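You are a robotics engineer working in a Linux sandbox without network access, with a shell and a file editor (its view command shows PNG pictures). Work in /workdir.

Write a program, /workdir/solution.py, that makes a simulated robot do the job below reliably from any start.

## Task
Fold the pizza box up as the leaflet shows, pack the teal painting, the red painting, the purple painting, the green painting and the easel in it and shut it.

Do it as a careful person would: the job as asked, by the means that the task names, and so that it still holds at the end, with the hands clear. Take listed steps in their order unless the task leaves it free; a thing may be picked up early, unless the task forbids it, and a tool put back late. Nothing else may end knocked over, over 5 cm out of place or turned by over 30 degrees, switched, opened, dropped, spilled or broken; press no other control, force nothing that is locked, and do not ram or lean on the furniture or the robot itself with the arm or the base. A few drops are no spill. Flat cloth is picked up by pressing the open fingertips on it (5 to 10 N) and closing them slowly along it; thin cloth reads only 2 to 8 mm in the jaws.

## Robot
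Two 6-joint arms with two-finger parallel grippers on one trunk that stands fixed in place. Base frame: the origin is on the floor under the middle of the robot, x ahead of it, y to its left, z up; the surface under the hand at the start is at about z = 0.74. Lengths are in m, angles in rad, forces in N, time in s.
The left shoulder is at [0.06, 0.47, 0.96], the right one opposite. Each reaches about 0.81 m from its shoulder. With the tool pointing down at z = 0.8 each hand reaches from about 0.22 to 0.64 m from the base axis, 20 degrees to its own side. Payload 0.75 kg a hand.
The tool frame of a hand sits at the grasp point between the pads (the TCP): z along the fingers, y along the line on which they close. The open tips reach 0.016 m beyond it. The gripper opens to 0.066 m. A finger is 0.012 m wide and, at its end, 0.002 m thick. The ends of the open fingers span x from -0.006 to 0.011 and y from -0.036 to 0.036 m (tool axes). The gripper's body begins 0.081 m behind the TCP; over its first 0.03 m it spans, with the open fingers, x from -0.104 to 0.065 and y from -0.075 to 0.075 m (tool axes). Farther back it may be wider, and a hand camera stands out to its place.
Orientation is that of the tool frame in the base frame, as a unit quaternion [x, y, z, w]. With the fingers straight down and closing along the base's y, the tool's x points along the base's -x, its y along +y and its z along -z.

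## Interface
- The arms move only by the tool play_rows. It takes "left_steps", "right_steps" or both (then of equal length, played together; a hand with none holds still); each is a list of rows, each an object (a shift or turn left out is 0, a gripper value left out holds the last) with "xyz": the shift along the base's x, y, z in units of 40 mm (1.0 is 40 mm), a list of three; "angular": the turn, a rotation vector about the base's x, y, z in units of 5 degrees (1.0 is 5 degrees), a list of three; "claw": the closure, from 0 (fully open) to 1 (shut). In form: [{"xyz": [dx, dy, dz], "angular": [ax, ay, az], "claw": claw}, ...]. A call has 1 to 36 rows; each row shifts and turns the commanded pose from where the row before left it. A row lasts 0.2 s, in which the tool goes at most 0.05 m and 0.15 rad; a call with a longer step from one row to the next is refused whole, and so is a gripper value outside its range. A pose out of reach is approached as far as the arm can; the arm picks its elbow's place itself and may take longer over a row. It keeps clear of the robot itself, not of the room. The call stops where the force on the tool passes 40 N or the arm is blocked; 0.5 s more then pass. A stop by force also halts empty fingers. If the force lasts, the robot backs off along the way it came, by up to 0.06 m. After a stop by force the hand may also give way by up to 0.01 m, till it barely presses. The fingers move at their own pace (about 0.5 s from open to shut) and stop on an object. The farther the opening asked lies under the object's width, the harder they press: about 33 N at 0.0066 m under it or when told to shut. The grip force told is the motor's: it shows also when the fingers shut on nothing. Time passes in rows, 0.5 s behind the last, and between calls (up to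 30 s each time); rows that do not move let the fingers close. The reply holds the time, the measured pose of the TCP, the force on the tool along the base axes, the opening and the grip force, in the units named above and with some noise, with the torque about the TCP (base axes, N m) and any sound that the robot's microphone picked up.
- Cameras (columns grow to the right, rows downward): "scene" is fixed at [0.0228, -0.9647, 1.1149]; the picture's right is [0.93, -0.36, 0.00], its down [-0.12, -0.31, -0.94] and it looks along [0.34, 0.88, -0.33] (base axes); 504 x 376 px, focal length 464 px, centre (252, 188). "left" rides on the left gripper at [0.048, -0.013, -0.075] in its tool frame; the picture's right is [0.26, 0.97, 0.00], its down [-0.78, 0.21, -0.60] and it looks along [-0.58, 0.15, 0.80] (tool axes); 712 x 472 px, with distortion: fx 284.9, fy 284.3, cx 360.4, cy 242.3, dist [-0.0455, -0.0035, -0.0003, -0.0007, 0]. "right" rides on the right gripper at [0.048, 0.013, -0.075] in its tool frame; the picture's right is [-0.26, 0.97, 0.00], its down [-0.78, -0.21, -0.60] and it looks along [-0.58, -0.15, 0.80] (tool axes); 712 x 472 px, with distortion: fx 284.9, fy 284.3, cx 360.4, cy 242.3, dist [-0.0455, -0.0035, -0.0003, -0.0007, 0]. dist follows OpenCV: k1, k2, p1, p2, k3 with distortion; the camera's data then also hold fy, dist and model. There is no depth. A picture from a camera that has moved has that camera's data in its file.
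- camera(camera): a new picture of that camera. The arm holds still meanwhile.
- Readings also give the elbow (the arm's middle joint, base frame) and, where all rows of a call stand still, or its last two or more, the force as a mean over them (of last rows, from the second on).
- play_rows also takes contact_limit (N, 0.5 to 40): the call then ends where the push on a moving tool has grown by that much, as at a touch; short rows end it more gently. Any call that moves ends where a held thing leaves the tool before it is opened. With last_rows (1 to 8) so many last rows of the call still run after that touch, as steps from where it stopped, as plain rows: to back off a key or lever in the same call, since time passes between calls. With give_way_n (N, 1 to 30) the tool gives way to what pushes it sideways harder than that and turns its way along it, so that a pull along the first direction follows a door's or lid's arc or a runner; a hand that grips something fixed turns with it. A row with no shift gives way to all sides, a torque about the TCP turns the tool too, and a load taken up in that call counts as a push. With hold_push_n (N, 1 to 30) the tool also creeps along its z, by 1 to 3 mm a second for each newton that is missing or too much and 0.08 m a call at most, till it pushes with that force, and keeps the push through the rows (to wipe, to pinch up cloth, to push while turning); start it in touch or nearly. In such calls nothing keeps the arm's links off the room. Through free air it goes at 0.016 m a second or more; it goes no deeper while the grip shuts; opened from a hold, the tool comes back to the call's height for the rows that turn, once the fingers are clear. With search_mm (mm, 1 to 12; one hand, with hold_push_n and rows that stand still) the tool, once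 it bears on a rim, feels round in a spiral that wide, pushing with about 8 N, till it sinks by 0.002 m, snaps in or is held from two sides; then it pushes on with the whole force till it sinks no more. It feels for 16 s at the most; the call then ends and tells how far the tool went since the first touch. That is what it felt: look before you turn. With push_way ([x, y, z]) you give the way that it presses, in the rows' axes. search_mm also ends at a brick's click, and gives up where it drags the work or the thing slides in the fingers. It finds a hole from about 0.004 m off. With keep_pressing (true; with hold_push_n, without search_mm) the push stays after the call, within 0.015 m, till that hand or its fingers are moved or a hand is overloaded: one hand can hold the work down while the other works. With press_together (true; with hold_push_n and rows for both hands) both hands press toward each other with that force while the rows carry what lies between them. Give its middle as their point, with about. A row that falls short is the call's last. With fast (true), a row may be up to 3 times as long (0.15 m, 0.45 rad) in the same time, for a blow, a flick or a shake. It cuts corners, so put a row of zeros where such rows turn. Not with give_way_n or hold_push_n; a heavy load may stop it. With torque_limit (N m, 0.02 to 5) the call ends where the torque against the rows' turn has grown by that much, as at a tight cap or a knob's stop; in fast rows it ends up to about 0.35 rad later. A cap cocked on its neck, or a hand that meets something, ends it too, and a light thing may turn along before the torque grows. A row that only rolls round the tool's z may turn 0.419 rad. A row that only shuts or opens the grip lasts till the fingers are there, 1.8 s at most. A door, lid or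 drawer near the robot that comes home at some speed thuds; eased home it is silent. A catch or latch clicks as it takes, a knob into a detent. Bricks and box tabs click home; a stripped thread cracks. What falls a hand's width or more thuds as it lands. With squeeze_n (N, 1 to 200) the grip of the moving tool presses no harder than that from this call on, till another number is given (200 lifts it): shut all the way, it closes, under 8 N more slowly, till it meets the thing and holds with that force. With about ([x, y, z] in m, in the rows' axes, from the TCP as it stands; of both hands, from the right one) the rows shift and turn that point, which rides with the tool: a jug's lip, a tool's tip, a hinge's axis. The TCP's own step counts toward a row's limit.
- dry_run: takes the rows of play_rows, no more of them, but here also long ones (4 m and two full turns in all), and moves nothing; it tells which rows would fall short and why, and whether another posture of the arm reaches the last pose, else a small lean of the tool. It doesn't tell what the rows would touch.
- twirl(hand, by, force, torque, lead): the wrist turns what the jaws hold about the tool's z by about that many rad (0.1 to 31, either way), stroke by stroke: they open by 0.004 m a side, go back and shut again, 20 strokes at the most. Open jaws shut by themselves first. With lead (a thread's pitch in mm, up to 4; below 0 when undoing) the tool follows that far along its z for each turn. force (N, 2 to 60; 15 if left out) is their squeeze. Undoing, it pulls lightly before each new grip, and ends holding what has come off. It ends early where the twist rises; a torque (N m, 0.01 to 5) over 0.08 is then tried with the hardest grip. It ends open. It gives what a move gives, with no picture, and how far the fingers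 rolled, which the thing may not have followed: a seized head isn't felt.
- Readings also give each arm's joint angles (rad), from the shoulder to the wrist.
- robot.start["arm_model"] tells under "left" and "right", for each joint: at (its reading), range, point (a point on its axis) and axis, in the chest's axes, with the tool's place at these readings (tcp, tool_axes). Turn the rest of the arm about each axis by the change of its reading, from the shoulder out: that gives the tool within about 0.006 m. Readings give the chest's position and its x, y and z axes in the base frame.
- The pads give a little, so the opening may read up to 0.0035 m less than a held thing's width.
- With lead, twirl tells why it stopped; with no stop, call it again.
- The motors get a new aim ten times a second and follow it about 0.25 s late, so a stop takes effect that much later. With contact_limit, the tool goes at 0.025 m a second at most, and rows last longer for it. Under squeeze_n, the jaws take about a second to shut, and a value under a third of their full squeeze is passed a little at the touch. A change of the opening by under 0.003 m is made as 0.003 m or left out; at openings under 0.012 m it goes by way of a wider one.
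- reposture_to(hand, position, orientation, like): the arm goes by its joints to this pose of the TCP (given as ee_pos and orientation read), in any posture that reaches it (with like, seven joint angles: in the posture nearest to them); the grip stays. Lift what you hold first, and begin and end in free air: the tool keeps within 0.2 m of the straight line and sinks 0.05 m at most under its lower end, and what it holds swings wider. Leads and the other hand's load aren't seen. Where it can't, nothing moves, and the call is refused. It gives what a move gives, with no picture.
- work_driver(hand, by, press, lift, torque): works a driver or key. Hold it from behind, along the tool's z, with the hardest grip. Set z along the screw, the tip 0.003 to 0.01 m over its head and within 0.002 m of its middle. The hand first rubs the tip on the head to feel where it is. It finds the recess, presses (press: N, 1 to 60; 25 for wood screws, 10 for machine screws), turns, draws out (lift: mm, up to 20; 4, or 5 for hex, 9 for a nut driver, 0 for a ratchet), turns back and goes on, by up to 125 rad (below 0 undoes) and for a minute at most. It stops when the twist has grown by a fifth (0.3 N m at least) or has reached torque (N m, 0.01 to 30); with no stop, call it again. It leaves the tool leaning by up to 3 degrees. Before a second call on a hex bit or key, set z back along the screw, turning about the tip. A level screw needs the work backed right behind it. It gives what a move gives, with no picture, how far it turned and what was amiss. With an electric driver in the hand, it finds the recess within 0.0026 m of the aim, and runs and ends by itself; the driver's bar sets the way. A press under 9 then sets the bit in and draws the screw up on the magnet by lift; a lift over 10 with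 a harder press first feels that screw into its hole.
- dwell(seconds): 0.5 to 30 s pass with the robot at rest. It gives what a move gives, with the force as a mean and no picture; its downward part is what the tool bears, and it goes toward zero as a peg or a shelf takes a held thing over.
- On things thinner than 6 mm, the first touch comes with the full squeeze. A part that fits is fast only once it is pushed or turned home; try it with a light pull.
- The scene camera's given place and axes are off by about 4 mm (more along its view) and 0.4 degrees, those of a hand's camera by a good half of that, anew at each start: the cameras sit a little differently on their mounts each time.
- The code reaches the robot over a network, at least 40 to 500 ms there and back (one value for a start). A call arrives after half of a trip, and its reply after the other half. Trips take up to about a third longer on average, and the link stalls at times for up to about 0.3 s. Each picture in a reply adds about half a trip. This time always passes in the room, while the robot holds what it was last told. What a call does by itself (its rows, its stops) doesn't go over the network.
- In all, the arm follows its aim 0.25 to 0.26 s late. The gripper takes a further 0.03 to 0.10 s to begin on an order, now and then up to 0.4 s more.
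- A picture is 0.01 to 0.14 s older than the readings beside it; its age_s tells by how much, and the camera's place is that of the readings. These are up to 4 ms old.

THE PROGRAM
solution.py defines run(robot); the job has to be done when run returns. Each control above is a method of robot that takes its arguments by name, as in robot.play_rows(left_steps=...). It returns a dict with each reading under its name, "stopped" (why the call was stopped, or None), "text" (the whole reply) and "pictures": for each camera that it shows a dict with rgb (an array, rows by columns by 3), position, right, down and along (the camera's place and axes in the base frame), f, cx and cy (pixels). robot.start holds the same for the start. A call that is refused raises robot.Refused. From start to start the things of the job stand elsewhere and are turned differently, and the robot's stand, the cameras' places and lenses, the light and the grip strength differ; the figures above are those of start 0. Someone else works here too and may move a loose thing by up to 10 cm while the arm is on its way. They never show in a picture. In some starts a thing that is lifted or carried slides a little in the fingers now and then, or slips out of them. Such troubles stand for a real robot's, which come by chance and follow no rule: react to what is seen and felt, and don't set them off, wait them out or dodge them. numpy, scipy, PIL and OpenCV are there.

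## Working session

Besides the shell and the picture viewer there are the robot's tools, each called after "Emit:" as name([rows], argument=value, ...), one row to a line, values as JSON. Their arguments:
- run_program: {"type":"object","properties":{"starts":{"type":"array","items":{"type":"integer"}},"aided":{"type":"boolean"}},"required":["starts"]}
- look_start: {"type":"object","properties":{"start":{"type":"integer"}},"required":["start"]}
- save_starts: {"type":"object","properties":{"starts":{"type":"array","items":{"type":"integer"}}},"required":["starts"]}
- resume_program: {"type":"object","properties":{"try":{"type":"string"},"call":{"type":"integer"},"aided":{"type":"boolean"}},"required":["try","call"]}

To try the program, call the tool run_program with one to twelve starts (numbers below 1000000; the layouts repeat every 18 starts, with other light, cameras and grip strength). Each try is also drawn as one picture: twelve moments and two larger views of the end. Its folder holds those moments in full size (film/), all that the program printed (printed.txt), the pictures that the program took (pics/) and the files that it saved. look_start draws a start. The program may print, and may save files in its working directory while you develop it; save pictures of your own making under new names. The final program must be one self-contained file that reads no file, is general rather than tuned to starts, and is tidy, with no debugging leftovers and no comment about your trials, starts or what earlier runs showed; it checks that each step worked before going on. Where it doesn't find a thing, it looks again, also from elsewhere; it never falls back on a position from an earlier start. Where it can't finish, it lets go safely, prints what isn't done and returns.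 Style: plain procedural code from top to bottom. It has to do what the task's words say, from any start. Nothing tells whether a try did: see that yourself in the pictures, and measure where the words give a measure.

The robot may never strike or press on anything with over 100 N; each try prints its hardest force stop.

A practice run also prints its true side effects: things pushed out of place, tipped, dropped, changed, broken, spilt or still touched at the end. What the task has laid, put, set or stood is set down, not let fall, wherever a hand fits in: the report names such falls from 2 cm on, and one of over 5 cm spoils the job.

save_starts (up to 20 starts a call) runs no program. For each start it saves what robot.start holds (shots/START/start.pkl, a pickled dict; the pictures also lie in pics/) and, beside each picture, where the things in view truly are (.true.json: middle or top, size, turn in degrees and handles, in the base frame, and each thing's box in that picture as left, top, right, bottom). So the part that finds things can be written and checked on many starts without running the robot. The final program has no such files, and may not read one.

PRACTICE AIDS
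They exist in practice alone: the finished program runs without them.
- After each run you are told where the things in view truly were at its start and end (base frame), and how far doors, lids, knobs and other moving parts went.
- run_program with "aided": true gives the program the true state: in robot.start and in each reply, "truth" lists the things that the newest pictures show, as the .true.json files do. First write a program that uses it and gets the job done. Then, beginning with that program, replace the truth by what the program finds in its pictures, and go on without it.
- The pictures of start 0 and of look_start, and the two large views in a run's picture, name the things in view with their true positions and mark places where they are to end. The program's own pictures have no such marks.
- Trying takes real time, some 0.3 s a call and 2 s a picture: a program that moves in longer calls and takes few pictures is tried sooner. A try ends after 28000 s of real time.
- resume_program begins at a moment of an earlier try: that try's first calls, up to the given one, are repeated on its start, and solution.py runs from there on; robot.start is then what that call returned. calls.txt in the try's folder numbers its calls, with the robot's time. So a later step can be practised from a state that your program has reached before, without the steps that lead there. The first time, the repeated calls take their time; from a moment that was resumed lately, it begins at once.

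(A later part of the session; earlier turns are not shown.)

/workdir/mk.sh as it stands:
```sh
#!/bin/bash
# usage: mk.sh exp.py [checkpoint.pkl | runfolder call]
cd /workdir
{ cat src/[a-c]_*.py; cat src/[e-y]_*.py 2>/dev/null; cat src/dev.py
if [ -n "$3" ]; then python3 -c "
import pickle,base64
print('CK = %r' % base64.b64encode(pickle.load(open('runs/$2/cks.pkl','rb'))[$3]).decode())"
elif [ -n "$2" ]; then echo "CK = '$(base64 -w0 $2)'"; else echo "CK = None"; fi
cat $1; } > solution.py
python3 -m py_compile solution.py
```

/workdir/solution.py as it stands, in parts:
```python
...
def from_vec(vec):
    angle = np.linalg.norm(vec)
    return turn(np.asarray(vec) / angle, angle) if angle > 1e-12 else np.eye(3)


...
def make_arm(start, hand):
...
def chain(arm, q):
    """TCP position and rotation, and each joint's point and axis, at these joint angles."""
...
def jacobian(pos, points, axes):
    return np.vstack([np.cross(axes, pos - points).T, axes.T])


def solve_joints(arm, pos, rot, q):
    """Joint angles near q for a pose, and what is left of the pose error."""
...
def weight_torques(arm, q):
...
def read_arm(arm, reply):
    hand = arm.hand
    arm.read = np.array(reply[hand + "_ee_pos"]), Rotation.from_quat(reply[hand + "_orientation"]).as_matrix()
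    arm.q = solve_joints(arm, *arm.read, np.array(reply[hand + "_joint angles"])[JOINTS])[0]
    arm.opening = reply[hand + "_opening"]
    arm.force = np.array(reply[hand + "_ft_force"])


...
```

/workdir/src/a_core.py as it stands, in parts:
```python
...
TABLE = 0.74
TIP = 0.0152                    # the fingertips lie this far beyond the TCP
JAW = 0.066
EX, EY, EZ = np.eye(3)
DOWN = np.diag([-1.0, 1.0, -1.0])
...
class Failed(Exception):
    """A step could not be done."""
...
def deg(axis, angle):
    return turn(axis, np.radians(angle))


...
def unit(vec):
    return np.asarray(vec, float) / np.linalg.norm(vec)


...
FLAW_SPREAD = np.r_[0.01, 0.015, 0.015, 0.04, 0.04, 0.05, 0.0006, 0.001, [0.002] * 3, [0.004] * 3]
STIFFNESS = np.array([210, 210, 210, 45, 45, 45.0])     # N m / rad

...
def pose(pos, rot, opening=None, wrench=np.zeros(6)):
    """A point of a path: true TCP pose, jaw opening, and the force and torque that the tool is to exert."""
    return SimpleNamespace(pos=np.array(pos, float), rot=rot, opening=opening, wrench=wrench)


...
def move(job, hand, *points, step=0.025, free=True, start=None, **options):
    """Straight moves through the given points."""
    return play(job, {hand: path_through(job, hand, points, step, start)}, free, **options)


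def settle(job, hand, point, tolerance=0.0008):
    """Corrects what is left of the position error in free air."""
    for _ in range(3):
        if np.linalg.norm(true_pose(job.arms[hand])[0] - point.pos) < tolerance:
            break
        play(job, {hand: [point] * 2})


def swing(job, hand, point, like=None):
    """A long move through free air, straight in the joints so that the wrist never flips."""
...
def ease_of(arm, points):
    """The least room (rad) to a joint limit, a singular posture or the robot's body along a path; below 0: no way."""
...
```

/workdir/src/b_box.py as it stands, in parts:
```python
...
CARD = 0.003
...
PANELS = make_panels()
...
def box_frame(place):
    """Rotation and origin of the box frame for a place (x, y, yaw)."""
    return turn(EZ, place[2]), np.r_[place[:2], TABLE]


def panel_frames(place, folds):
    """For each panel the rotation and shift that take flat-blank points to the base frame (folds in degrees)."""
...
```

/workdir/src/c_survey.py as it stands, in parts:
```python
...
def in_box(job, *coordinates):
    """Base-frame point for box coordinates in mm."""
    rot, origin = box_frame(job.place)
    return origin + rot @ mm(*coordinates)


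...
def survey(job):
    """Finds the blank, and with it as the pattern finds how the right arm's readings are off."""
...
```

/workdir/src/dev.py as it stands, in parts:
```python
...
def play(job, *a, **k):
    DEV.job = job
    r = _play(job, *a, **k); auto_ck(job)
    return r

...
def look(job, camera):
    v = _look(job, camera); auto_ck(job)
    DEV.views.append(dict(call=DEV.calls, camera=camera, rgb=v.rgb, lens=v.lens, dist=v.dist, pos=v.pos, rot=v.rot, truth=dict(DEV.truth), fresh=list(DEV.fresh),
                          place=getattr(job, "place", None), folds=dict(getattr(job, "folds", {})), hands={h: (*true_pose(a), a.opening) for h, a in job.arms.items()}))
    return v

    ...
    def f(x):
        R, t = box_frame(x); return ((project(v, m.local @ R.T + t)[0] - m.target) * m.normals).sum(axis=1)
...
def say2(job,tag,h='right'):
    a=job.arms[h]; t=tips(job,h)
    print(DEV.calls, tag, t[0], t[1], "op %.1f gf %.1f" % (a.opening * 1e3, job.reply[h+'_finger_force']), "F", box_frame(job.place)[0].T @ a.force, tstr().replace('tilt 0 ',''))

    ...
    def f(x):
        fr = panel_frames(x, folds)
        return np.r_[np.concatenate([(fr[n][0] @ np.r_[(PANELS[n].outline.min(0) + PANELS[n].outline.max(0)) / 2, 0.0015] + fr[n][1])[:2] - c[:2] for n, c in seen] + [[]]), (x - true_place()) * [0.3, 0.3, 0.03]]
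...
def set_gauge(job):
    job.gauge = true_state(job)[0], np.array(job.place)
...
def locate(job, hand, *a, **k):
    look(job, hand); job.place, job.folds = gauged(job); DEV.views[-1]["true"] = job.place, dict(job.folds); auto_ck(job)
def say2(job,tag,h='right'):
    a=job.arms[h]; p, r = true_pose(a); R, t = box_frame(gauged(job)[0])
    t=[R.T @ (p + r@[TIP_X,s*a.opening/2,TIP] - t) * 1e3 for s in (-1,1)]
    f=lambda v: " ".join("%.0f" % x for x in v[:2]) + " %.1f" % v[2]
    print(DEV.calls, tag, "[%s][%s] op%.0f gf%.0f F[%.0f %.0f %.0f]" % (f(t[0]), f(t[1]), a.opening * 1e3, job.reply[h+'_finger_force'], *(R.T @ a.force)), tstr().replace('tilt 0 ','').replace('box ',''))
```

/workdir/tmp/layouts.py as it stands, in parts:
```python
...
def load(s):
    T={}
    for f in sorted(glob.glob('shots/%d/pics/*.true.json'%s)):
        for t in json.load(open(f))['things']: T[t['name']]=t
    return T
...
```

```bash
cd /workdir && cat > src/e_fold.py <<'E'


# ---------------------------------------------------------------- folding flaps

WIDTHS = {"side": 0.0482, "wing": 0.0392, "flap": 0.0407, "top": 0.053, "front": 0.053}


def width_of(name):
    return WIDTHS[name.split()[-1]]


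def crease_frame(job, name, along):
    """At a point of a crease (along: mm in the flat blank): the point on the card's inner face, the direction
    out toward the panel as if it were not folded, and the parent's inner normal."""
    panel = PANELS[name]
    rot, shift = panel_frames(job.place, job.folds)[panel.parent]
    point = panel.pivot + np.abs(panel.axis) * along / 1000 + [0, 0, CARD / 2]
    return rot @ point + shift, rot @ np.cross(EZ, panel.axis), rot[:, 2]


def across(out, up, lean, sign, pitch=0.0):
    """Tool rotation with the jaws closing along out (the tool's y times sign), the hand leaning inward by lean
    and along the crease by pitch."""
    rot = np.column_stack([np.cross(sign * out, -up), sign * out, -up])
    return deg(np.cross(out, up), lean) @ rot @ deg(EY, pitch)


def by_finger(point, rot, finger, opening, force=np.zeros(3)):
    """The pose that puts the inner edge of a fingertip (finger: +1 or -1 along the tool's y) at a point,
    where it pushes with a force."""
    lowest = 0.004 - 0.005 * np.clip(rot[2, 0] / 0.1, -1, 1)
    lever = rot @ [lowest, finger * opening / 2, TIP]
    return pose(point - lever, rot, opening, np.r_[force, np.cross(lever, force)])


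def shut(path):
    return [pose(point.pos, point.rot, 0.0, point.wrench) for point in path]


def bend_for(rest):
    """How far a crease has to be bent to come to rest at an angle."""
    return rest / 0.66 + 11


def jaw_for(width, inset, angle, lean):
    """The opening at which the outer finger holds a flap at an angle, the inner one standing inset from the crease."""
    angle, lean = np.radians([angle, lean])
    edge = np.array([inset + width * np.cos(angle) + CARD / 2 * np.sin(angle),
                     width * np.sin(angle) - CARD / 2 * (1 + np.cos(angle))])
    by_edge = edge @ [np.cos(lean), np.sin(lean)] - 0.087 * max(edge @ [-np.sin(lean), np.cos(lean)], 0)
    if angle - lean < 1:
        return by_edge
    return max(by_edge, (CARD / 2 * (1 + np.cos(angle)) + inset * np.sin(angle)) / np.sin(angle - lean))


def stance(job, name, along, inset, hold):
    """Poses of the right hand with one fingertip on the flap's parent and the other beyond the flap."""
    (crease, out, up), (sign, pitch) = crease_frame(job, name, along), hold

    def at(lean, opening, press=0.0, push=0.0, height=0.0):
        return by_finger(crease - inset * out + height * up, across(out, up, lean, sign, pitch), -sign, opening,
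                         -press * up - push * out)
    return at


def best_hold(job, name, paths_for):
    """The way round of the jaws and the pitch of the hand that leave the right arm most room."""
    options = []
    for pitch in (0, -10, 10, -20, 20, -30, 30):
        for sign in (1, -1):
            room = ease_of(job.arms["right"], paths_for((sign, pitch)))
            options.append((min(room, 0.25) - abs(pitch) / 300 + room / 100, room, sign, pitch))
        if max(options)[0] > 0.25:
            break
    if max(options)[1] < 0:
        raise Failed("the %s is out of reach" % name)
    return max(options)[2:]


def lift_stroke(job, name, along, width, angle, hold):
    """Presses one fingertip on the parent, grips the flap's edge with the other and rolls the hand inward."""
    arm, flat, lean = job.arms["right"], angle < 10, 36
    inset = min(JAW - 0.005 - jaw_for(width, 0, angle, 0), 0.014 if flat else 0.024)
    at, opening = stance(job, name, along, inset, hold), min(jaw_for(width, inset, angle, 0) + 0.006, JAW)
    first, press, push, squeeze = (-2.7, 18, 6, 13) if flat else (0, 14, 3, 9)
    above = at(first, opening, height=0.005)
    move(job, "right", at(first, opening, height=0.012 + width * np.sin(np.radians(angle))), above, step=0.012)
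    settle(job, "right", above)
    move(job, "right", at(first, opening), at(first, opening, press), step=0.004, free=False)
    play(job, {"right": shut([at(first, opening - 0.005, press, push)] * 3)}, free=False, squeeze_n=squeeze)
    if flat: say2(job, "squeeze")
    opening = arm.opening
    play(job, {"right": shut([at(k, opening * (1 - 0.003 * k * (not flat)), press - 0.1 * k, push)
                              for k in np.linspace(first, lean, 12)[1:]])}, free=False)
    say2(job, "roll")
    held = arm.opening
    play(job, {"right": shut([at(k, held, 10, push) for k in np.linspace(lean, 17, 5)[1:]])}, free=False)
    opening = min(jaw_for(width, inset, max(angle, 15), 0) + 0.006, JAW)
    held = arm.opening
    move(job, "right", at(16, held + 0.002, 7, push), at(9, max(opening, held), 7), at(0, opening, 5), at(0, opening),
         at(0, opening, height=width + 0.025), start=at(17, held, 7, push), step=0.008)


def hook_stroke(job, name, along, width, angle, goal, hold):
    """With one fingertip on the parent, the other pulls the standing flap over to the goal angle."""
    lean = 38
    inset = min(JAW - 0.005 - jaw_for(width, 0, angle, 0), width)
    at, opening = stance(job, name, along, inset, hold), min(jaw_for(width, inset, angle, 0) + 0.006, JAW)
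    above = at(0, opening, height=0.005)
    move(job, "right", at(0, opening, height=0.012 + width), above, step=0.012, squeeze_n=200)
    settle(job, "right", above)
    stages = [(lean * min(1.6 * t, 1), angle + t * (goal - angle), t) for t in np.linspace(0, 1, 21)[1:]]
    path = [at(k, min(jaw_for(width, inset, bent, k), JAW), 12 + 10 * t ** 3, 5 * t) for k, bent, t in stages]
    play(job, {"right": [at(0, opening), at(0, opening, 6), at(0, opening, 12)] + path}, free=False)
    say2(job, "hook %.0f op %.1f" % (goal, path[-1].opening * 1e3))
    path = [at(k, min(jaw_for(width, inset, bent, k), JAW), 8, 3) for k, bent, t in stages[::-1]]
    play(job, {"right": path[:1] + path[::2] + [at(0, opening, 5), at(0, opening)]}, free=False)
    move(job, "right", at(0, opening, height=width + 0.025))


def raise_flap(job, name, along, target):
    """Lifts a flap in strokes, and over-bends it, until it rests at the target angle."""
    width = width_of(name)

    def trial(hold):
        near, far = stance(job, name, along, 0.012, hold), stance(job, name, along, width, hold)
        return [near(0, JAW, height=0.08), near(0, JAW), near(36, 0.05)] + [far(38, 0.025)] * (target > 55)

    hold, goal = best_hold(job, name, trial), 0
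    print("--", name, hold)
    swing(job, "right", stance(job, name, along, 0.012, hold)(0, JAW, height=0.09))
    for _ in range(10):
        locate(job, "right", name)
        angle = job.folds[name]
        print("   rest %.0f" % angle)
        if angle > target - 1.5:
            return
        if _ and angle < last + 0.5: raise Failed("no progress")
        last = angle
        if angle < 52:
            lift_stroke(job, name, along, width, angle, hold)
        else:
            goal = goal + min(target - angle, 6) / 0.66 if goal else bend_for(target)
            hook_stroke(job, name, along, width, angle, goal, hold)
    raise Failed("the %s did not stay up" % name)


def on_panel(job, name, along, angle, reach, hold, opening, press=0.0):
    """The pose with the jaws on either face of a flap at an angle, the fingertips reach from the crease."""
    crease, out, up = crease_frame(job, name, along)
    rot = across(out, up, angle - 90, *hold)
    radial = reach * (np.cos(np.radians(angle)) * out + np.sin(np.radians(angle)) * up)
    lever = rot @ [0.004, 0, TIP]
    return pose(crease - up * CARD / 2 + radial - lever, rot, opening, np.r_[-press * EZ, np.cross(lever - radial, -press * EZ)])


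def moved(job, place):
    """The job as it would be with the box at another place."""
    return SimpleNamespace(**{**vars(job), "place": np.array(place, float)})


def slide_box(job, x, y):
    """Presses the shut fingers on the box's floor and slides it without turning it."""
    def at(point, press=0.0):
        return by_finger(point, DOWN, 0, 0.0, -press * EZ)
    here, there = in_box(job, 0, 0, 3), np.array([x, y, TABLE + CARD])
    swing(job, "right", at(here + 0.08 * EZ))
    move(job, "right", at(here + 0.006 * EZ))
    move(job, "right", at(here), at(here, 10), at(there, 10), at(there), step=0.008, free=False)
    move(job, "right", at(there + 0.08 * EZ))
    job.place = np.r_[x, y, job.place[2]]


def carry_box(job, name, along, place):
    """Takes the box by a standing flap and slides it to a place (x, y, yaw)."""
    width, angle = width_of(name), np.clip(job.folds[name], 75, 95)
    stops = [moved(job, job.place + t * (place - job.place)) for t in np.linspace(0, 1, 5)]

    def at(stop, hold, opening, reach=width - 0.02):
        return on_panel(stop, name, along, angle, reach, hold, opening)

    hold = best_hold(job, name, lambda hold: [at(job, hold, 0, width + 0.02)] + [at(stop, hold, 0) for stop in stops])
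    swing(job, "right", at(job, hold, 0.045, width + 0.03))
    move(job, "right", at(job, hold, 0.045), step=0.012)
    play(job, {"right": [at(job, hold, 0.0)] * 4}, free=False, squeeze_n=25)
    move(job, "right", *[at(stop, hold, 0.0) for stop in stops[1:]], step=0.01, free=False)
    move(job, "right", at(stops[-1], hold, 0.04), at(stops[-1], hold, 0.04, width + 0.03), step=0.01)
    job.place = np.array(place, float)
E
cat > dev/x10.py <<'E'
def experiment(job):
    if job.place is None: survey(job)
    if not hasattr(job,'gauge'): look(job,'right'); set_gauge(job)
    slide_box(job,0.38,-0.32); locate(job,'right'); print(job.place*1e3)
    raise_flap(job,'far side',0,50)
    carry_box(job,'far side',0,np.array([0.39,-0.32,-0.08])); locate(job,'right'); print(job.place*1e3)
    raise_flap(job,'far side',0,89)
    carry_box(job,'far side',0,np.array([0.39,-0.32,-0.08])); locate(job,'right'); print(job.place*1e3)
    raise_flap(job,'near side',0,89)
E
echo "TIP_X=0.004" >> src/dev.py; ./mk.sh dev/x10.py runs/016_start5/ck_cal.pkl
```

```text
(no output)
```

Emit:
resume_program(try="016_start5", call=20, aided=true)

```text
start 5: the program ran to its end; ended at 85 s after 17 calls; force stops 0; side effects: none; picture: runs/025_start5/film.png
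truly, at the start (base frame, m): pizza box middle [0.465, -0.241, 0.741], turned -176.0 degrees; teal painting middle [0.482, 0.176, 0.757], turned -111.0 degrees; pizza box inside top [0.465, -0.243, 0.743], turned -176.0 degrees; red painting middle [0.449, 0.092, 0.757], turned -110.0 degrees; purple painting middle [0.57, 0.142, 0.757], turned -112.0 degrees; green painting middle [0.538, 0.058, 0.757], turned -109.0 degrees; easel middle [0.643, 0.066, 0.758], turned -111.0 degrees; pizza box right front ear middle [0.336, -0.133, 0.741], turned to -0.0 degrees (shut 90.0, open 0.0); pizza box right side middle [0.344, -0.25, 0.741], turned to 0.0 degrees (shut 90.0, open 0.0); pizza box front wall middle [0.456, -0.125, 0.741], turned to -0.0 degrees (shut 90.0, open 0.0); pizza box wall top middle [0.454, -0.098, 0.741], turned to -0.0 degrees (shut 90.0, open 0.0); pizza box inner wall middle [0.452, -0.071, 0.741], turned to 0.0 degrees (shut 90.0, open 0.0); mini painting board middle [0.554, 0.1, 0.744], turned -111.0 degrees; pizza box right back ear middle [0.353, -0.365, 0.741], turned to 0.0 degrees (shut 90.0, open 0.0); pizza box back wall middle [0.474, -0.356, 0.741], turned to -0.0 degrees (shut 90.0, open 0.0); pizza box left front ear middle [0.576, -0.115, 0.741], turned to -0.0 degrees (shut 90.0, open 0.0)
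truly, at the end (base frame, m): pizza box middle [0.381, -0.289, 0.742], turned -170.0 degrees; teal painting middle [0.482, 0.176, 0.757], turned -111.0 degrees; pizza box inside top [0.381, -0.291, 0.743], turned -170.0 degrees; red painting middle [0.449, 0.092, 0.757], turned -110.0 degrees; purple painting middle [0.57, 0.142, 0.757], turned -112.0 degrees; green painting middle [0.538, 0.058, 0.757], turned -109.0 degrees; easel middle [0.643, 0.066, 0.758], turned -111.0 degrees; pizza box left side middle [0.5, -0.268, 0.742], turned to 0.1 degrees (shut 90.0, open 0.0); pizza box left front ear middle [0.479, -0.152, 0.742], turned to 0.1 degrees (shut 90.0, open 0.0); pizza box left back ear middle [0.519, -0.382, 0.742], turned to 0.1 degrees (shut 90.0, open 0.0); pizza box front wall middle [0.361, -0.175, 0.742], turned to 0.1 degrees (shut 90.0, open 0.0); pizza box back wall middle [0.4, -0.403, 0.742], turned to -0.0 degrees (shut 90.0, open 0.0); pizza box wall top middle [0.356, -0.148, 0.742], turned to 0.0 degrees (shut 90.0, open 0.0); pizza box inner wall middle [0.351, -0.121, 0.742], turned to 0.0 degrees (shut 90.0, open 0.0); box leaflet middle [0.75, -0.345, 0.873], turned -87.0 degrees; pizza box left lid wing middle [0.529, -0.496, 0.742], turned to 0.0 degrees (shut 90.0, open 0.0)
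truly, parts that move: pizza box right front ear turns from 90 (shut) to 0 (open) degrees: -0 at the start, -0 to -0 on the way, 0 at the end; pizza box right side turns from 90 (shut) to 0 (open) degrees: 0 at the start, 0 to 0 on the way, 0 at the end; pizza box front wall turns from 90 (shut) to 0 (open) degrees: -0 at the start, -0 to 0.1 on the way, 0.1 at the end; pizza box wall top turns from 90 (shut) to 0 (open) degrees: -0 at the start, -0 to -0 on the way, 0 at the end; pizza box inner wall turns from 90 (shut) to 0 (open) degrees: 0 at the start, 0 to 0 on the way, 0 at the end; pizza box right back ear turns from 90 (shut) to 0 (open) degrees: 0 at the start, 0 to 0 on the way, 0 at the end; pizza box back wall turns from 90 (shut) to 0 (open) degrees: -0 at the start, -0 to -0 on the way, -0 at the end; pizza box left front ear turns from 90 (shut) to 0 (open) degrees: -0 at the start, -0 to 0.1 on the way, 0.1 at the end
[ 405.2 -301.   137.5]
-- far side (-1, 10)
   rest 0
33 squeeze [145 -4 0.2][89 -5 3.0] op56 gf7 F[3 0 13] 389 -287 741 yaw 10 | 
34 roll [100 -4 5.7][100 -4 5.7] op0 gf0 F[1 1 3] 386 -287 742 yaw 9 | 
   rest 0
FAILED no progress
```

```bash
cd /workdir && cat > dev/x11.py <<'E'
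def experiment(job):
    h='right'; arm=job.arms[h]; look(job,'right'); set_gauge(job)
    R=deg(EZ,-90+np.degrees(job.place[2]))@DOWN; c=in_box(job,0,0,3); out=box_frame(job.place)[0][:,0]
    at=lambda p,f,op=0.066: pose(p-R@[0.004,0,TIP],R,op,np.r_[-f*EZ,0,0,0])
    swing(job,h,at(c+0.05*EZ,0))
    for tag,F,d in (('air',0,0),('down',10,0),('down',20,0),('in',20,-0.015),('out',20,0.015)):
        locate(job,h); c=in_box(job,0,0,3)+(0.03*EZ if tag=='air' else 0); b0=job.place.copy()
        move(job,h,at(c+0.03*EZ,0),at(c+0.005*EZ,0),step=0.01,squeeze_n=200); settle(job,h,at(c+0.005*EZ,0))
        move(job,h,at(c,0),at(c,F),at(c+d*out,F),step=0.004,free=False); say2(job,tag+str(F))
        res=[]
        for s in (1,2,3,4,5,6,8,10,12,15):
            o=arm.opening; play(job,{h:[at(c+d*out,F,0)]*4},free=False,squeeze_n=s); res.append('%g:%.1f(gf%.1f,Fz%.0f)'%(s,(o-arm.opening)*1e3,job.reply['right_finger_force'],arm.force[2]))
            if arm.opening<0.045: break
        print('   ',' '.join(res))
        move(job,h,at(c+d*out,0,arm.opening),at(c+0.06*EZ,0),step=0.01)
E
./mk.sh dev/x11.py runs/016_start5/ck_cal.pkl
```

```text
(no output)
```

Emit:
resume_program(try="016_start5", call=20, aided=true)

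```text
start 5: the program ran to its end; ended at 183 s after 68 calls; force stops 2, the hardest at 46 N; side effects: none; picture: runs/026_start5/film.png
truly, at the start (base frame, m): pizza box middle [0.465, -0.241, 0.741], turned -176.0 degrees; teal painting middle [0.482, 0.176, 0.757], turned -111.0 degrees; pizza box inside top [0.465, -0.243, 0.743], turned -176.0 degrees; red painting middle [0.449, 0.092, 0.757], turned -110.0 degrees; purple painting middle [0.57, 0.142, 0.757], turned -112.0 degrees; green painting middle [0.538, 0.058, 0.757], turned -109.0 degrees; easel middle [0.643, 0.066, 0.758], turned -111.0 degrees; pizza box right front ear middle [0.336, -0.133, 0.741], turned to -0.0 degrees (shut 90.0, open 0.0); pizza box right side middle [0.344, -0.25, 0.741], turned to 0.0 degrees (shut 90.0, open 0.0); pizza box front wall middle [0.456, -0.125, 0.741], turned to -0.0 degrees (shut 90.0, open 0.0); pizza box wall top middle [0.454, -0.098, 0.741], turned to -0.0 degrees (shut 90.0, open 0.0); pizza box inner wall middle [0.452, -0.071, 0.741], turned to 0.0 degrees (shut 90.0, open 0.0); mini painting board middle [0.554, 0.1, 0.744], turned -111.0 degrees; pizza box right back ear middle [0.353, -0.365, 0.741], turned to 0.0 degrees (shut 90.0, open 0.0); pizza box back wall middle [0.474, -0.356, 0.741], turned to -0.0 degrees (shut 90.0, open 0.0); pizza box left front ear middle [0.576, -0.115, 0.741], turned to -0.0 degrees (shut 90.0, open 0.0)
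truly, at the end (base frame, m): pizza box middle [0.468, -0.24, 0.742], turned -176.0 degrees; teal painting middle [0.482, 0.176, 0.757], turned -111.0 degrees; pizza box inside top [0.468, -0.241, 0.743], turned -176.0 degrees; red painting middle [0.449, 0.092, 0.757], turned -110.0 degrees; purple painting middle [0.57, 0.142, 0.757], turned -112.0 degrees; green painting middle [0.538, 0.058, 0.757], turned -109.0 degrees; easel middle [0.643, 0.066, 0.758], turned -111.0 degrees; pizza box right side middle [0.348, -0.249, 0.742], turned to 0.0 degrees (shut 90.0, open 0.0); pizza box back wall middle [0.477, -0.355, 0.741], turned to -0.0 degrees (shut 90.0, open 0.0); pizza box front wall middle [0.459, -0.124, 0.742], turned to 0.0 degrees (shut 90.0, open 0.0); pizza box left side middle [0.588, -0.231, 0.742], turned to 0.1 degrees (shut 90.0, open 0.0); pizza box wall top middle [0.457, -0.097, 0.742], turned to -0.0 degrees (shut 90.0, open 0.0); pizza box right back ear middle [0.357, -0.363, 0.742], turned to 0.1 degrees (shut 90.0, open 0.0); pizza box right front ear middle [0.339, -0.132, 0.742], turned to 0.0 degrees (shut 90.0, open 0.0); pizza box left back ear middle [0.597, -0.345, 0.742], turned to 0.1 degrees (shut 90.0, open 0.0); pizza box inner wall middle [0.455, -0.07, 0.742], turned to -0.0 degrees (shut 90.0, open 0.0)
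truly, parts that move: pizza box right front ear turns from 90 (shut) to 0 (open) degrees: -0 at the start, -0 to -0 on the way, 0 at the end; pizza box right side turns from 90 (shut) to 0 (open) degrees: 0 at the start, 0 to 0 on the way, 0 at the end; pizza box front wall turns from 90 (shut) to 0 (open) degrees: -0 at the start, -0 to 0.1 on the way, 0 at the end; pizza box wall top turns from 90 (shut) to 0 (open) degrees: -0 at the start, -0 to -0 on the way, -0 at the end; pizza box inner wall turns from 90 (shut) to 0 (open) degrees: 0 at the start, 0 to 0 on the way, -0 at the end; pizza box right back ear turns from 90 (shut) to 0 (open) degrees: 0 at the start, 0 to 0.1 on the way, 0.1 at the end; pizza box back wall turns from 90 (shut) to 0 (open) degrees: -0 at the start, -0 to -0 on the way, -0 at the end; pizza box left front ear turns from 90 (shut) to 0 (open) degrees: -0 at the start, -0 to -0 on the way, 0 at the end
29 air0 [-33 -1 31.5][32 -1 31.6] op66 gf0 F[-3 -1 2] 465 -241 741 yaw 4 | 
    1:65.7(gf10.3,Fz2)
35 down10 [-33 -1 2.3][32 -1 2.0] op65 gf0 F[-1 0 18] 465 -241 741 yaw 4 | 
    1:2.2(gf2.6,Fz20) 2:0.0(gf2.6,Fz19) 3:0.0(gf1.6,Fz20) 4:3.1(gf3.2,Fz20) 5:2.8(gf4.8,Fz21) 6:0.0(gf4.6,Fz20) 8:4.3(gf5.0,Fz20) 10:6.5(gf8.1,Fz22) 12:8.7(gf7.8,Fz22)
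48 down20 [-33 -1 2.5][32 -1 2.2] op64 gf0 F[4 1 33] 466 -241 741 yaw 4 | 
    1:2.8(gf0.2,Fz34) 2:0.9(gf3.2,Fz37) 3:0.3(gf3.1,Fz35) 4:0.0(gf2.5,Fz35) 5:0.7(gf4.5,Fz38) 6:0.3(gf3.9,Fz36) 8:0.3(gf6.4,Fz35) 10:0.3(gf8.3,Fz35) 12:0.6(gf11.8,Fz35) 15:9.3(gf15.5,Fz34)
65 in20 [-34 -2 2.6][31 -2 2.9] op65 gf0 F[11 3 14] 460 -243 741 yaw 4 | 
    1:12.1(gf2.4,Fz19) 2:0.0(gf1.9,Fz19) 3:3.4(gf2.0,Fz20) 4:3.1(gf2.3,Fz20) 5:5.3(gf3.2,Fz22)
  STOP 77 stopped in row 10 (right hand): the force on the tool passed its limit at 40 N (the readings are from after the stop); the commanded pose is now the m
77 out20 [-33 -1 3.1][32 -1 2.1] op65 gf0 F[3 2 1] 466 -240 741 yaw 4 | 
  STOP 87 stopped in row 3 (right hand): the force on the tool passed its limit at 46 N (the readings are from after the stop); the commanded pose is now the me
    1:11.2(gf2.5,Fz35) 2:0.0(gf2.7,Fz36) 3:0.0(gf2.4,Fz35) 4:0.0(gf2.6,Fz36) 5:0.3(gf6.9,Fz38) 6:0.0(gf5.9,Fz39) 8:0.3(gf5.9,Fz38) 10:0.0(gf10.1,Fz35) 12:0.0(gf9.8,Fz35) 15:-2.2(gf0.1,Fz-1)
```

```bash
cd /workdir && cat > tmp/stiff2.py <<'E'
import sys; sys.path.insert(0,'/workdir')
from solution import *
np.set_printoptions(precision=2)
s=pickle.load(open('shots/5/start.pkl','rb')); a=make_arm(s,'right')
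rows=[]
for run in ('026_start5','024_start5','021_start5'):
  stopped=False
  for n,name,r,st in pickle.load(open('runs/%s/log.pkl'%run,'rb')):
    if name!='play_rows' or st is None: continue
    if r.get('stopped'): break
    read_arm(a,r); cmd,side,lag=st['right']
    qc,m=solve_joints(a,cmd[0]-lag[:3],from_vec(-a.read[1]@lag[3:6])@cmd[1],a.q)
    p,R,pts,ax=chain(a,a.q); J=jacobian(p,pts,ax); g=weight_torques(a,a.q)
    tau=-J.T@np.r_[r['right_ft_force'],r['right_torque']]
    e=qc-a.q-np.r_[0,g[1:5]*lag[12:16],0]
    rows.append(np.r_[e,tau,side,g])
    if run[:3]=='026' and n in (28,29,34,35,36,47,48,49,58,64,65,66,70): print(n,'err mrad',e*1e3,'tau',tau,side[:3],'g',g[1:3],'F',np.array(r['right_ft_force']))
X=np.array(rows)
for j in range(6):
    A=np.c_[X[:,j],X[:,12+j],np.ones(len(X))]; c=np.linalg.lstsq(A,X[:,6+j],rcond=None)[0]; print(j,c,np.std(A@c-X[:,6+j]),np.std(X[:,6+j]))
E
python3 tmp/stiff2.py
```

```text
28 err mrad [ -1.22 -10.03  -1.38  -1.69  -2.5    4.21] tau [-0.39 -2.47 -1.77 -0.11 -0.17 -0.04] [-1. -1. -1.] g [8.44 3.47] F [-2.2 -0.1 -5.1]
29 err mrad [-1.7  12.57 -0.65  0.33  3.54 -0.81] tau [-0.23  0.49 -0.74 -0.01 -0.6   0.01] [-1.  1.  1.] g [8.44 3.4 ] F [-3.4 -1.3  2.1]
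34 err mrad [ 0.14 11.45 -0.02  1.54 -4.95 -5.42] tau [-0.25 -0.14 -2.62 -0.07 -1.61 -0.05] [ 1.  1. -1.] g [8.56 3.28] F [-8.2 -3.7  3. ]
35 err mrad [-0.17 34.59 14.19 -2.64 -5.13 -2.36] tau [-0.3   7.96  3.54 -0.4  -0.61  0.1 ] [-1.  1.  1.] g [8.56 3.23] F [-0.6  0.1 18.3]
36 err mrad [-0.38 35.17 13.53 -6.26 -8.52 -0.43] tau [-0.51  8.86  4.04 -0.45 -0.64  0.12] [-1.  1.  1.] g [8.55 3.23] F [-0.5  0.6 20.3]
47 err mrad [-1.4  13.93  6.12 -2.38 -5.89  5.46] tau [-0.06  0.98 -0.11 -0.   -0.57 -0.01] [-1.  1.  1.] g [8.56 3.28] F [-1.5 -0.7  3.3]
48 err mrad [ 0.37 58.41 24.34 -9.24 -7.74  3.63] tau [ 0.14 15.07  7.88 -0.56 -0.57  0.2 ] [-1.  1.  1.] g [8.58 3.24] F [ 3.6  0.9 33.4]
49 err mrad [ -0.52  58.14  23.39  -9.67 -11.03   4.37] tau [-0.4  14.04  5.05 -0.65 -1.65  0.1 ] [-1.  1.  1.] g [8.57 3.24] F [-5.1 -2.1 33.5]
58 err mrad [ -3.78  58.43  22.54  -5.27 -13.15   2.5 ] tau [-0.42 14.81  6.   -0.4  -1.04  0.19] [-1.  1.  1.] g [8.57 3.23] F [-3.8 -1.5 33.9]
64 err mrad [  0.35 -13.39   4.93   1.2    0.4   -0.69] tau [ 0.31 -0.76  1.87 -0.06  1.69 -0.03] [-1. -1.  1.] g [8.63 3.31] F [ 6.7  3.  -5.1]
65 err mrad [13.03 26.93 30.98 -0.91 -3.79 -3.69] tau [ 1.    7.92  7.04 -0.22  1.72  0.  ] [ 1. -1.  1.] g [8.41 3.18] F [11.   3.4 13.6]
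66 err mrad [  6.72  30.23  20.9   -1.59 -12.16  -3.87] tau [ 0.12  7.92  2.33 -0.19 -0.83 -0.03] [ 1. -1.  1.] g [8.37 3.15] F [-5.  -2.9 19.2]
70 err mrad [ 4.96 33.9  13.78 -2.83 -7.14  4.04] tau [ 0.51  9.75  4.52 -0.05 -0.39  0.17] [ 1. -1.  1.] g [8.34 3.15] F [ 0.3 -1.6 22.3]
0 [63.55  0.03 -0.06] 0.3053461913319156 0.4043947840302441
1 [275.23  -2.19  -0.68] 1.5585723350943521 5.601138689457034
2 [225.49   0.2    0.41] 1.300755969701097 2.738896639085794
3 [42.67 -0.05 -0.05] 0.22996009241984527 0.2951344271095352
4 [106.11  -0.71  -0.53] 1.18794650202638 1.3959894455231174
5 [ 0.29 -0.01  0.03] 0.07138140658659863 0.07166569514509577
```

```bash
cd /workdir && sed -i 's/STIFFNESS = np.array(\[210, 210, 210, 45, 45, 45.0\])/STIFFNESS = np.array([290, 290, 260, 60, 65, 45.0])/' src/a_core.py && cat > dev/x12.py <<'E'
def test(job,name,hold,first,press,push,squeeze,width=0.0482,along=0):
    h='right'; arm=job.arms[h]; inset=0.0138
    swing(job,h,stance(job,name,along,inset,hold)(0,JAW,height=0.07)); locate(job,h)
    at=stance(job,name,along,inset,hold); print('--',name,hold,first,press,push,squeeze,'start %.0f'%job.folds[name])
    above=at(first,JAW,height=0.005); move(job,h,above,step=0.012); settle(job,h,above)
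    move(job,h,at(first,JAW),at(first,JAW,press),step=0.004,free=False); say2(job,'down')
    play(job,{h:shut([at(first,JAW-0.005,press,push)]*4)},free=False,squeeze_n=squeeze); say2(job,'sq')
    op=arm.opening; last=first
    for l in (4,10,18):
        play(job,{h:shut([at(k,op,press,push) for k in np.linspace(last,l,3)[1:]])},free=False); say2(job,'l%d'%l); last=l
        if arm.opening<op-0.008: break
    play(job,{h:shut([at(k,op,15,push) for k in np.linspace(last,first,5)[1:]])},free=False)
    move(job,h,at(0,JAW,5),at(0,JAW),at(0,JAW,height=0.06),step=0.008)
def experiment(job):
    look(job,'right'); set_gauge(job)
    def at(point, press=0.0,push=np.zeros(3)): return by_finger(point, DOWN, 0, 0.0, -press * EZ+push)
    here,there=in_box(job,0,0,3),np.array([0.38,-0.30,0.743]); push=7*unit(there-here)
    swing(job,'right',at(here+0.05*EZ)); move(job,'right',at(here+0.006*EZ))
    move(job,'right',at(here),at(here,15),at(here,15,push),at(there,15,push),step=0.008,free=False); say2(job,'slid')
    move(job,'right',at(there),at(there+0.06*EZ),step=0.01); locate(job,'right'); print(job.place*1e3)
    for a in (((-1,0),-2.0,22,0,12),((-1,0),-2.0,22,5,12),((1,0),-2.0,22,5,14),((-1,15),-2.0,22,5,12)):
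        test(job,'far side',*a)
E
./mk.sh dev/x12.py runs/016_start5/ck_cal.pkl
```

```text
(no output)
```

Emit:
resume_program(try="016_start5", call=20, aided=true)

```text
start 5: the program ran to its end; ended at 146 s after 44 calls; force stops 0; side effects: none; picture: runs/027_start5/film.png
truly, at the start (base frame, m): pizza box middle [0.465, -0.241, 0.741], turned -176.0 degrees; teal painting middle [0.482, 0.176, 0.757], turned -111.0 degrees; pizza box inside top [0.465, -0.243, 0.743], turned -176.0 degrees; red painting middle [0.449, 0.092, 0.757], turned -110.0 degrees; purple painting middle [0.57, 0.142, 0.757], turned -112.0 degrees; green painting middle [0.538, 0.058, 0.757], turned -109.0 degrees; easel middle [0.643, 0.066, 0.758], turned -111.0 degrees; pizza box right front ear middle [0.336, -0.133, 0.741], turned to -0.0 degrees (shut 90.0, open 0.0); pizza box right side middle [0.344, -0.25, 0.741], turned to 0.0 degrees (shut 90.0, open 0.0); pizza box front wall middle [0.456, -0.125, 0.741], turned to -0.0 degrees (shut 90.0, open 0.0); pizza box wall top middle [0.454, -0.098, 0.741], turned to -0.0 degrees (shut 90.0, open 0.0); pizza box inner wall middle [0.452, -0.071, 0.741], turned to 0.0 degrees (shut 90.0, open 0.0); mini painting board middle [0.554, 0.1, 0.744], turned -111.0 degrees; pizza box right back ear middle [0.353, -0.365, 0.741], turned to 0.0 degrees (shut 90.0, open 0.0); pizza box back wall middle [0.474, -0.356, 0.741], turned to -0.0 degrees (shut 90.0, open 0.0); pizza box left front ear middle [0.576, -0.115, 0.741], turned to -0.0 degrees (shut 90.0, open 0.0)
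truly, at the end (base frame, m): pizza box middle [0.455, -0.256, 0.742], turned -176.0 degrees; teal painting middle [0.482, 0.176, 0.757], turned -111.0 degrees; pizza box inside top [0.455, -0.257, 0.743], turned -176.0 degrees; red painting middle [0.449, 0.092, 0.757], turned -110.0 degrees; purple painting middle [0.57, 0.142, 0.757], turned -112.0 degrees; green painting middle [0.538, 0.058, 0.757], turned -109.0 degrees; easel middle [0.643, 0.066, 0.758], turned -111.0 degrees; pizza box left side middle [0.575, -0.246, 0.742], turned to 0.0 degrees (shut 90.0, open 0.0); pizza box left front ear middle [0.566, -0.129, 0.742], turned to 0.1 degrees (shut 90.0, open 0.0); pizza box left back ear middle [0.584, -0.361, 0.742], turned to 0.5 degrees (shut 90.0, open 0.0); pizza box front wall middle [0.446, -0.14, 0.742], turned to 0.0 degrees (shut 90.0, open 0.0); pizza box back wall middle [0.464, -0.371, 0.741], turned to -0.0 degrees (shut 90.0, open 0.0); pizza box wall top middle [0.443, -0.113, 0.742], turned to -0.0 degrees (shut 90.0, open 0.0); pizza box inner wall middle [0.441, -0.086, 0.742], turned to -0.0 degrees (shut 90.0, open 0.0); box leaflet middle [0.75, -0.345, 0.873], turned -87.0 degrees; pizza box right side middle [0.334, -0.265, 0.742], turned to 0.0 degrees (shut 90.0, open 0.0)
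truly, parts that move: pizza box right front ear turns from 90 (shut) to 0 (open) degrees: -0 at the start, -0 to -0 on the way, 0 at the end; pizza box right side turns from 90 (shut) to 0 (open) degrees: 0 at the start, 0 to 0 on the way, 0 at the end; pizza box front wall turns from 90 (shut) to 0 (open) degrees: -0 at the start, -0 to 0.1 on the way, 0 at the end; pizza box wall top turns from 90 (shut) to 0 (open) degrees: -0 at the start, -0 to -0 on the way, -0 at the end; pizza box inner wall turns from 90 (shut) to 0 (open) degrees: 0 at the start, 0 to 0 on the way, -0 at the end; pizza box right back ear turns from 90 (shut) to 0 (open) degrees: 0 at the start, 0 to 0 on the way, 0 at the end; pizza box back wall turns from 90 (shut) to 0 (open) degrees: -0 at the start, -0 to -0 on the way, -0 at the end; pizza box left front ear turns from 90 (shut) to 0 (open) degrees: -0 at the start, -0 to 0.1 on the way, 0.1 at the end
24 slid [-15 -6 2.7][-15 -6 2.7] op0 gf25 F[9 3 6] 379 -280 741 yaw 10 | 
[ 389.  -295.4  132. ]
-- far side (-1, 0) -2.0 22 0 12 start 0
31 down [148 -0 -0.5][82 -0 2.0] op66 gf1 F[-12 -3 26] 378 -280 741 yaw 10 | 
32 sq [145 -0 0.6][82 -1 2.1] op63 gf10 F[7 2 11] 379 -280 741 yaw 10 | fs=1
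33 l4 [145 -0 6.9][82 -1 2.4] op63 gf10 F[6 1 12] 379 -280 741 yaw 10 | fs=9
34 l10 [129 -0 9.9][83 -0 2.3] op47 gf0 F[-1 -0 11] 381 -280 741 yaw 10 | 
-- far side (-1, 0) -2.0 22 5 12 start 0
40 down [149 -0 -0.4][83 -0 1.7] op66 gf1 F[-3 -1 24] 401 -273 741 yaw 8 | 
41 sq [145 -0 -0.0][86 -0 2.0] op60 gf9 F[12 4 10] 397 -274 741 yaw 8 | 
42 l4 [136 -0 4.2][89 -1 2.0] op47 gf0 F[6 1 15] 393 -275 741 yaw 8 | fs=1
-- far side (1, 0) -2.0 22 5 14 start -0
50 down [82 -2 1.3][148 -1 -0.7] op66 gf0 F[4 2 29] 413 -268 741 yaw 7 | 
51 sq [85 -1 1.9][145 -1 -0.5] op60 gf11 F[11 3 11] 410 -269 741 yaw 7 | 
52 l4 [90 -2 1.6][131 -1 3.4] op41 gf2 F[-1 -1 17] 408 -270 741 yaw 7 | fs=1
-- far side (-1, 15) -2.0 22 5 12 start -0
60 down [150 -3 0.2][84 -4 2.7] op66 gf1 F[1 0 25] 434 -263 741 yaw 6 | fbe=1
61 sq [145 -3 1.1][86 -4 3.1] op59 gf10 F[10 3 13] 431 -263 741 yaw 6 | fbe=1
62 l4 [123 -3 4.0][89 -4 2.7] op34 gf3 F[-1 -0 17] 430 -263 741 yaw 6 | fbe=1
```

```bash
cd /workdir; ls; wc -l src/*.py dev/*.py; ls runs | tail -5
```

```text
__pycache__
dev
last.sh
mk.sh
pics
runs
shots
solution.py
src
start0
tmp
  328 src/a_core.py
  249 src/b_box.py
   63 src/c_survey.py
  128 src/dev.py
  188 src/e_fold.py
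   38 dev/boxm.py
   37 dev/e1.py
   39 dev/e2.py
   21 dev/e3.py
   34 dev/kin.py
   24 dev/x1.py
    9 dev/x10.py
   15 dev/x11.py
   22 dev/x12.py
   35 dev/x2.py
   28 dev/x3.py
   14 dev/x4.py
   28 dev/x5.py
   29 dev/x6.py
   52 dev/x7.py
   63 dev/x8.py
   21 dev/x9.py
 1465 total
023_start5
024_start5
025_start5
026_start5
027_start5
```

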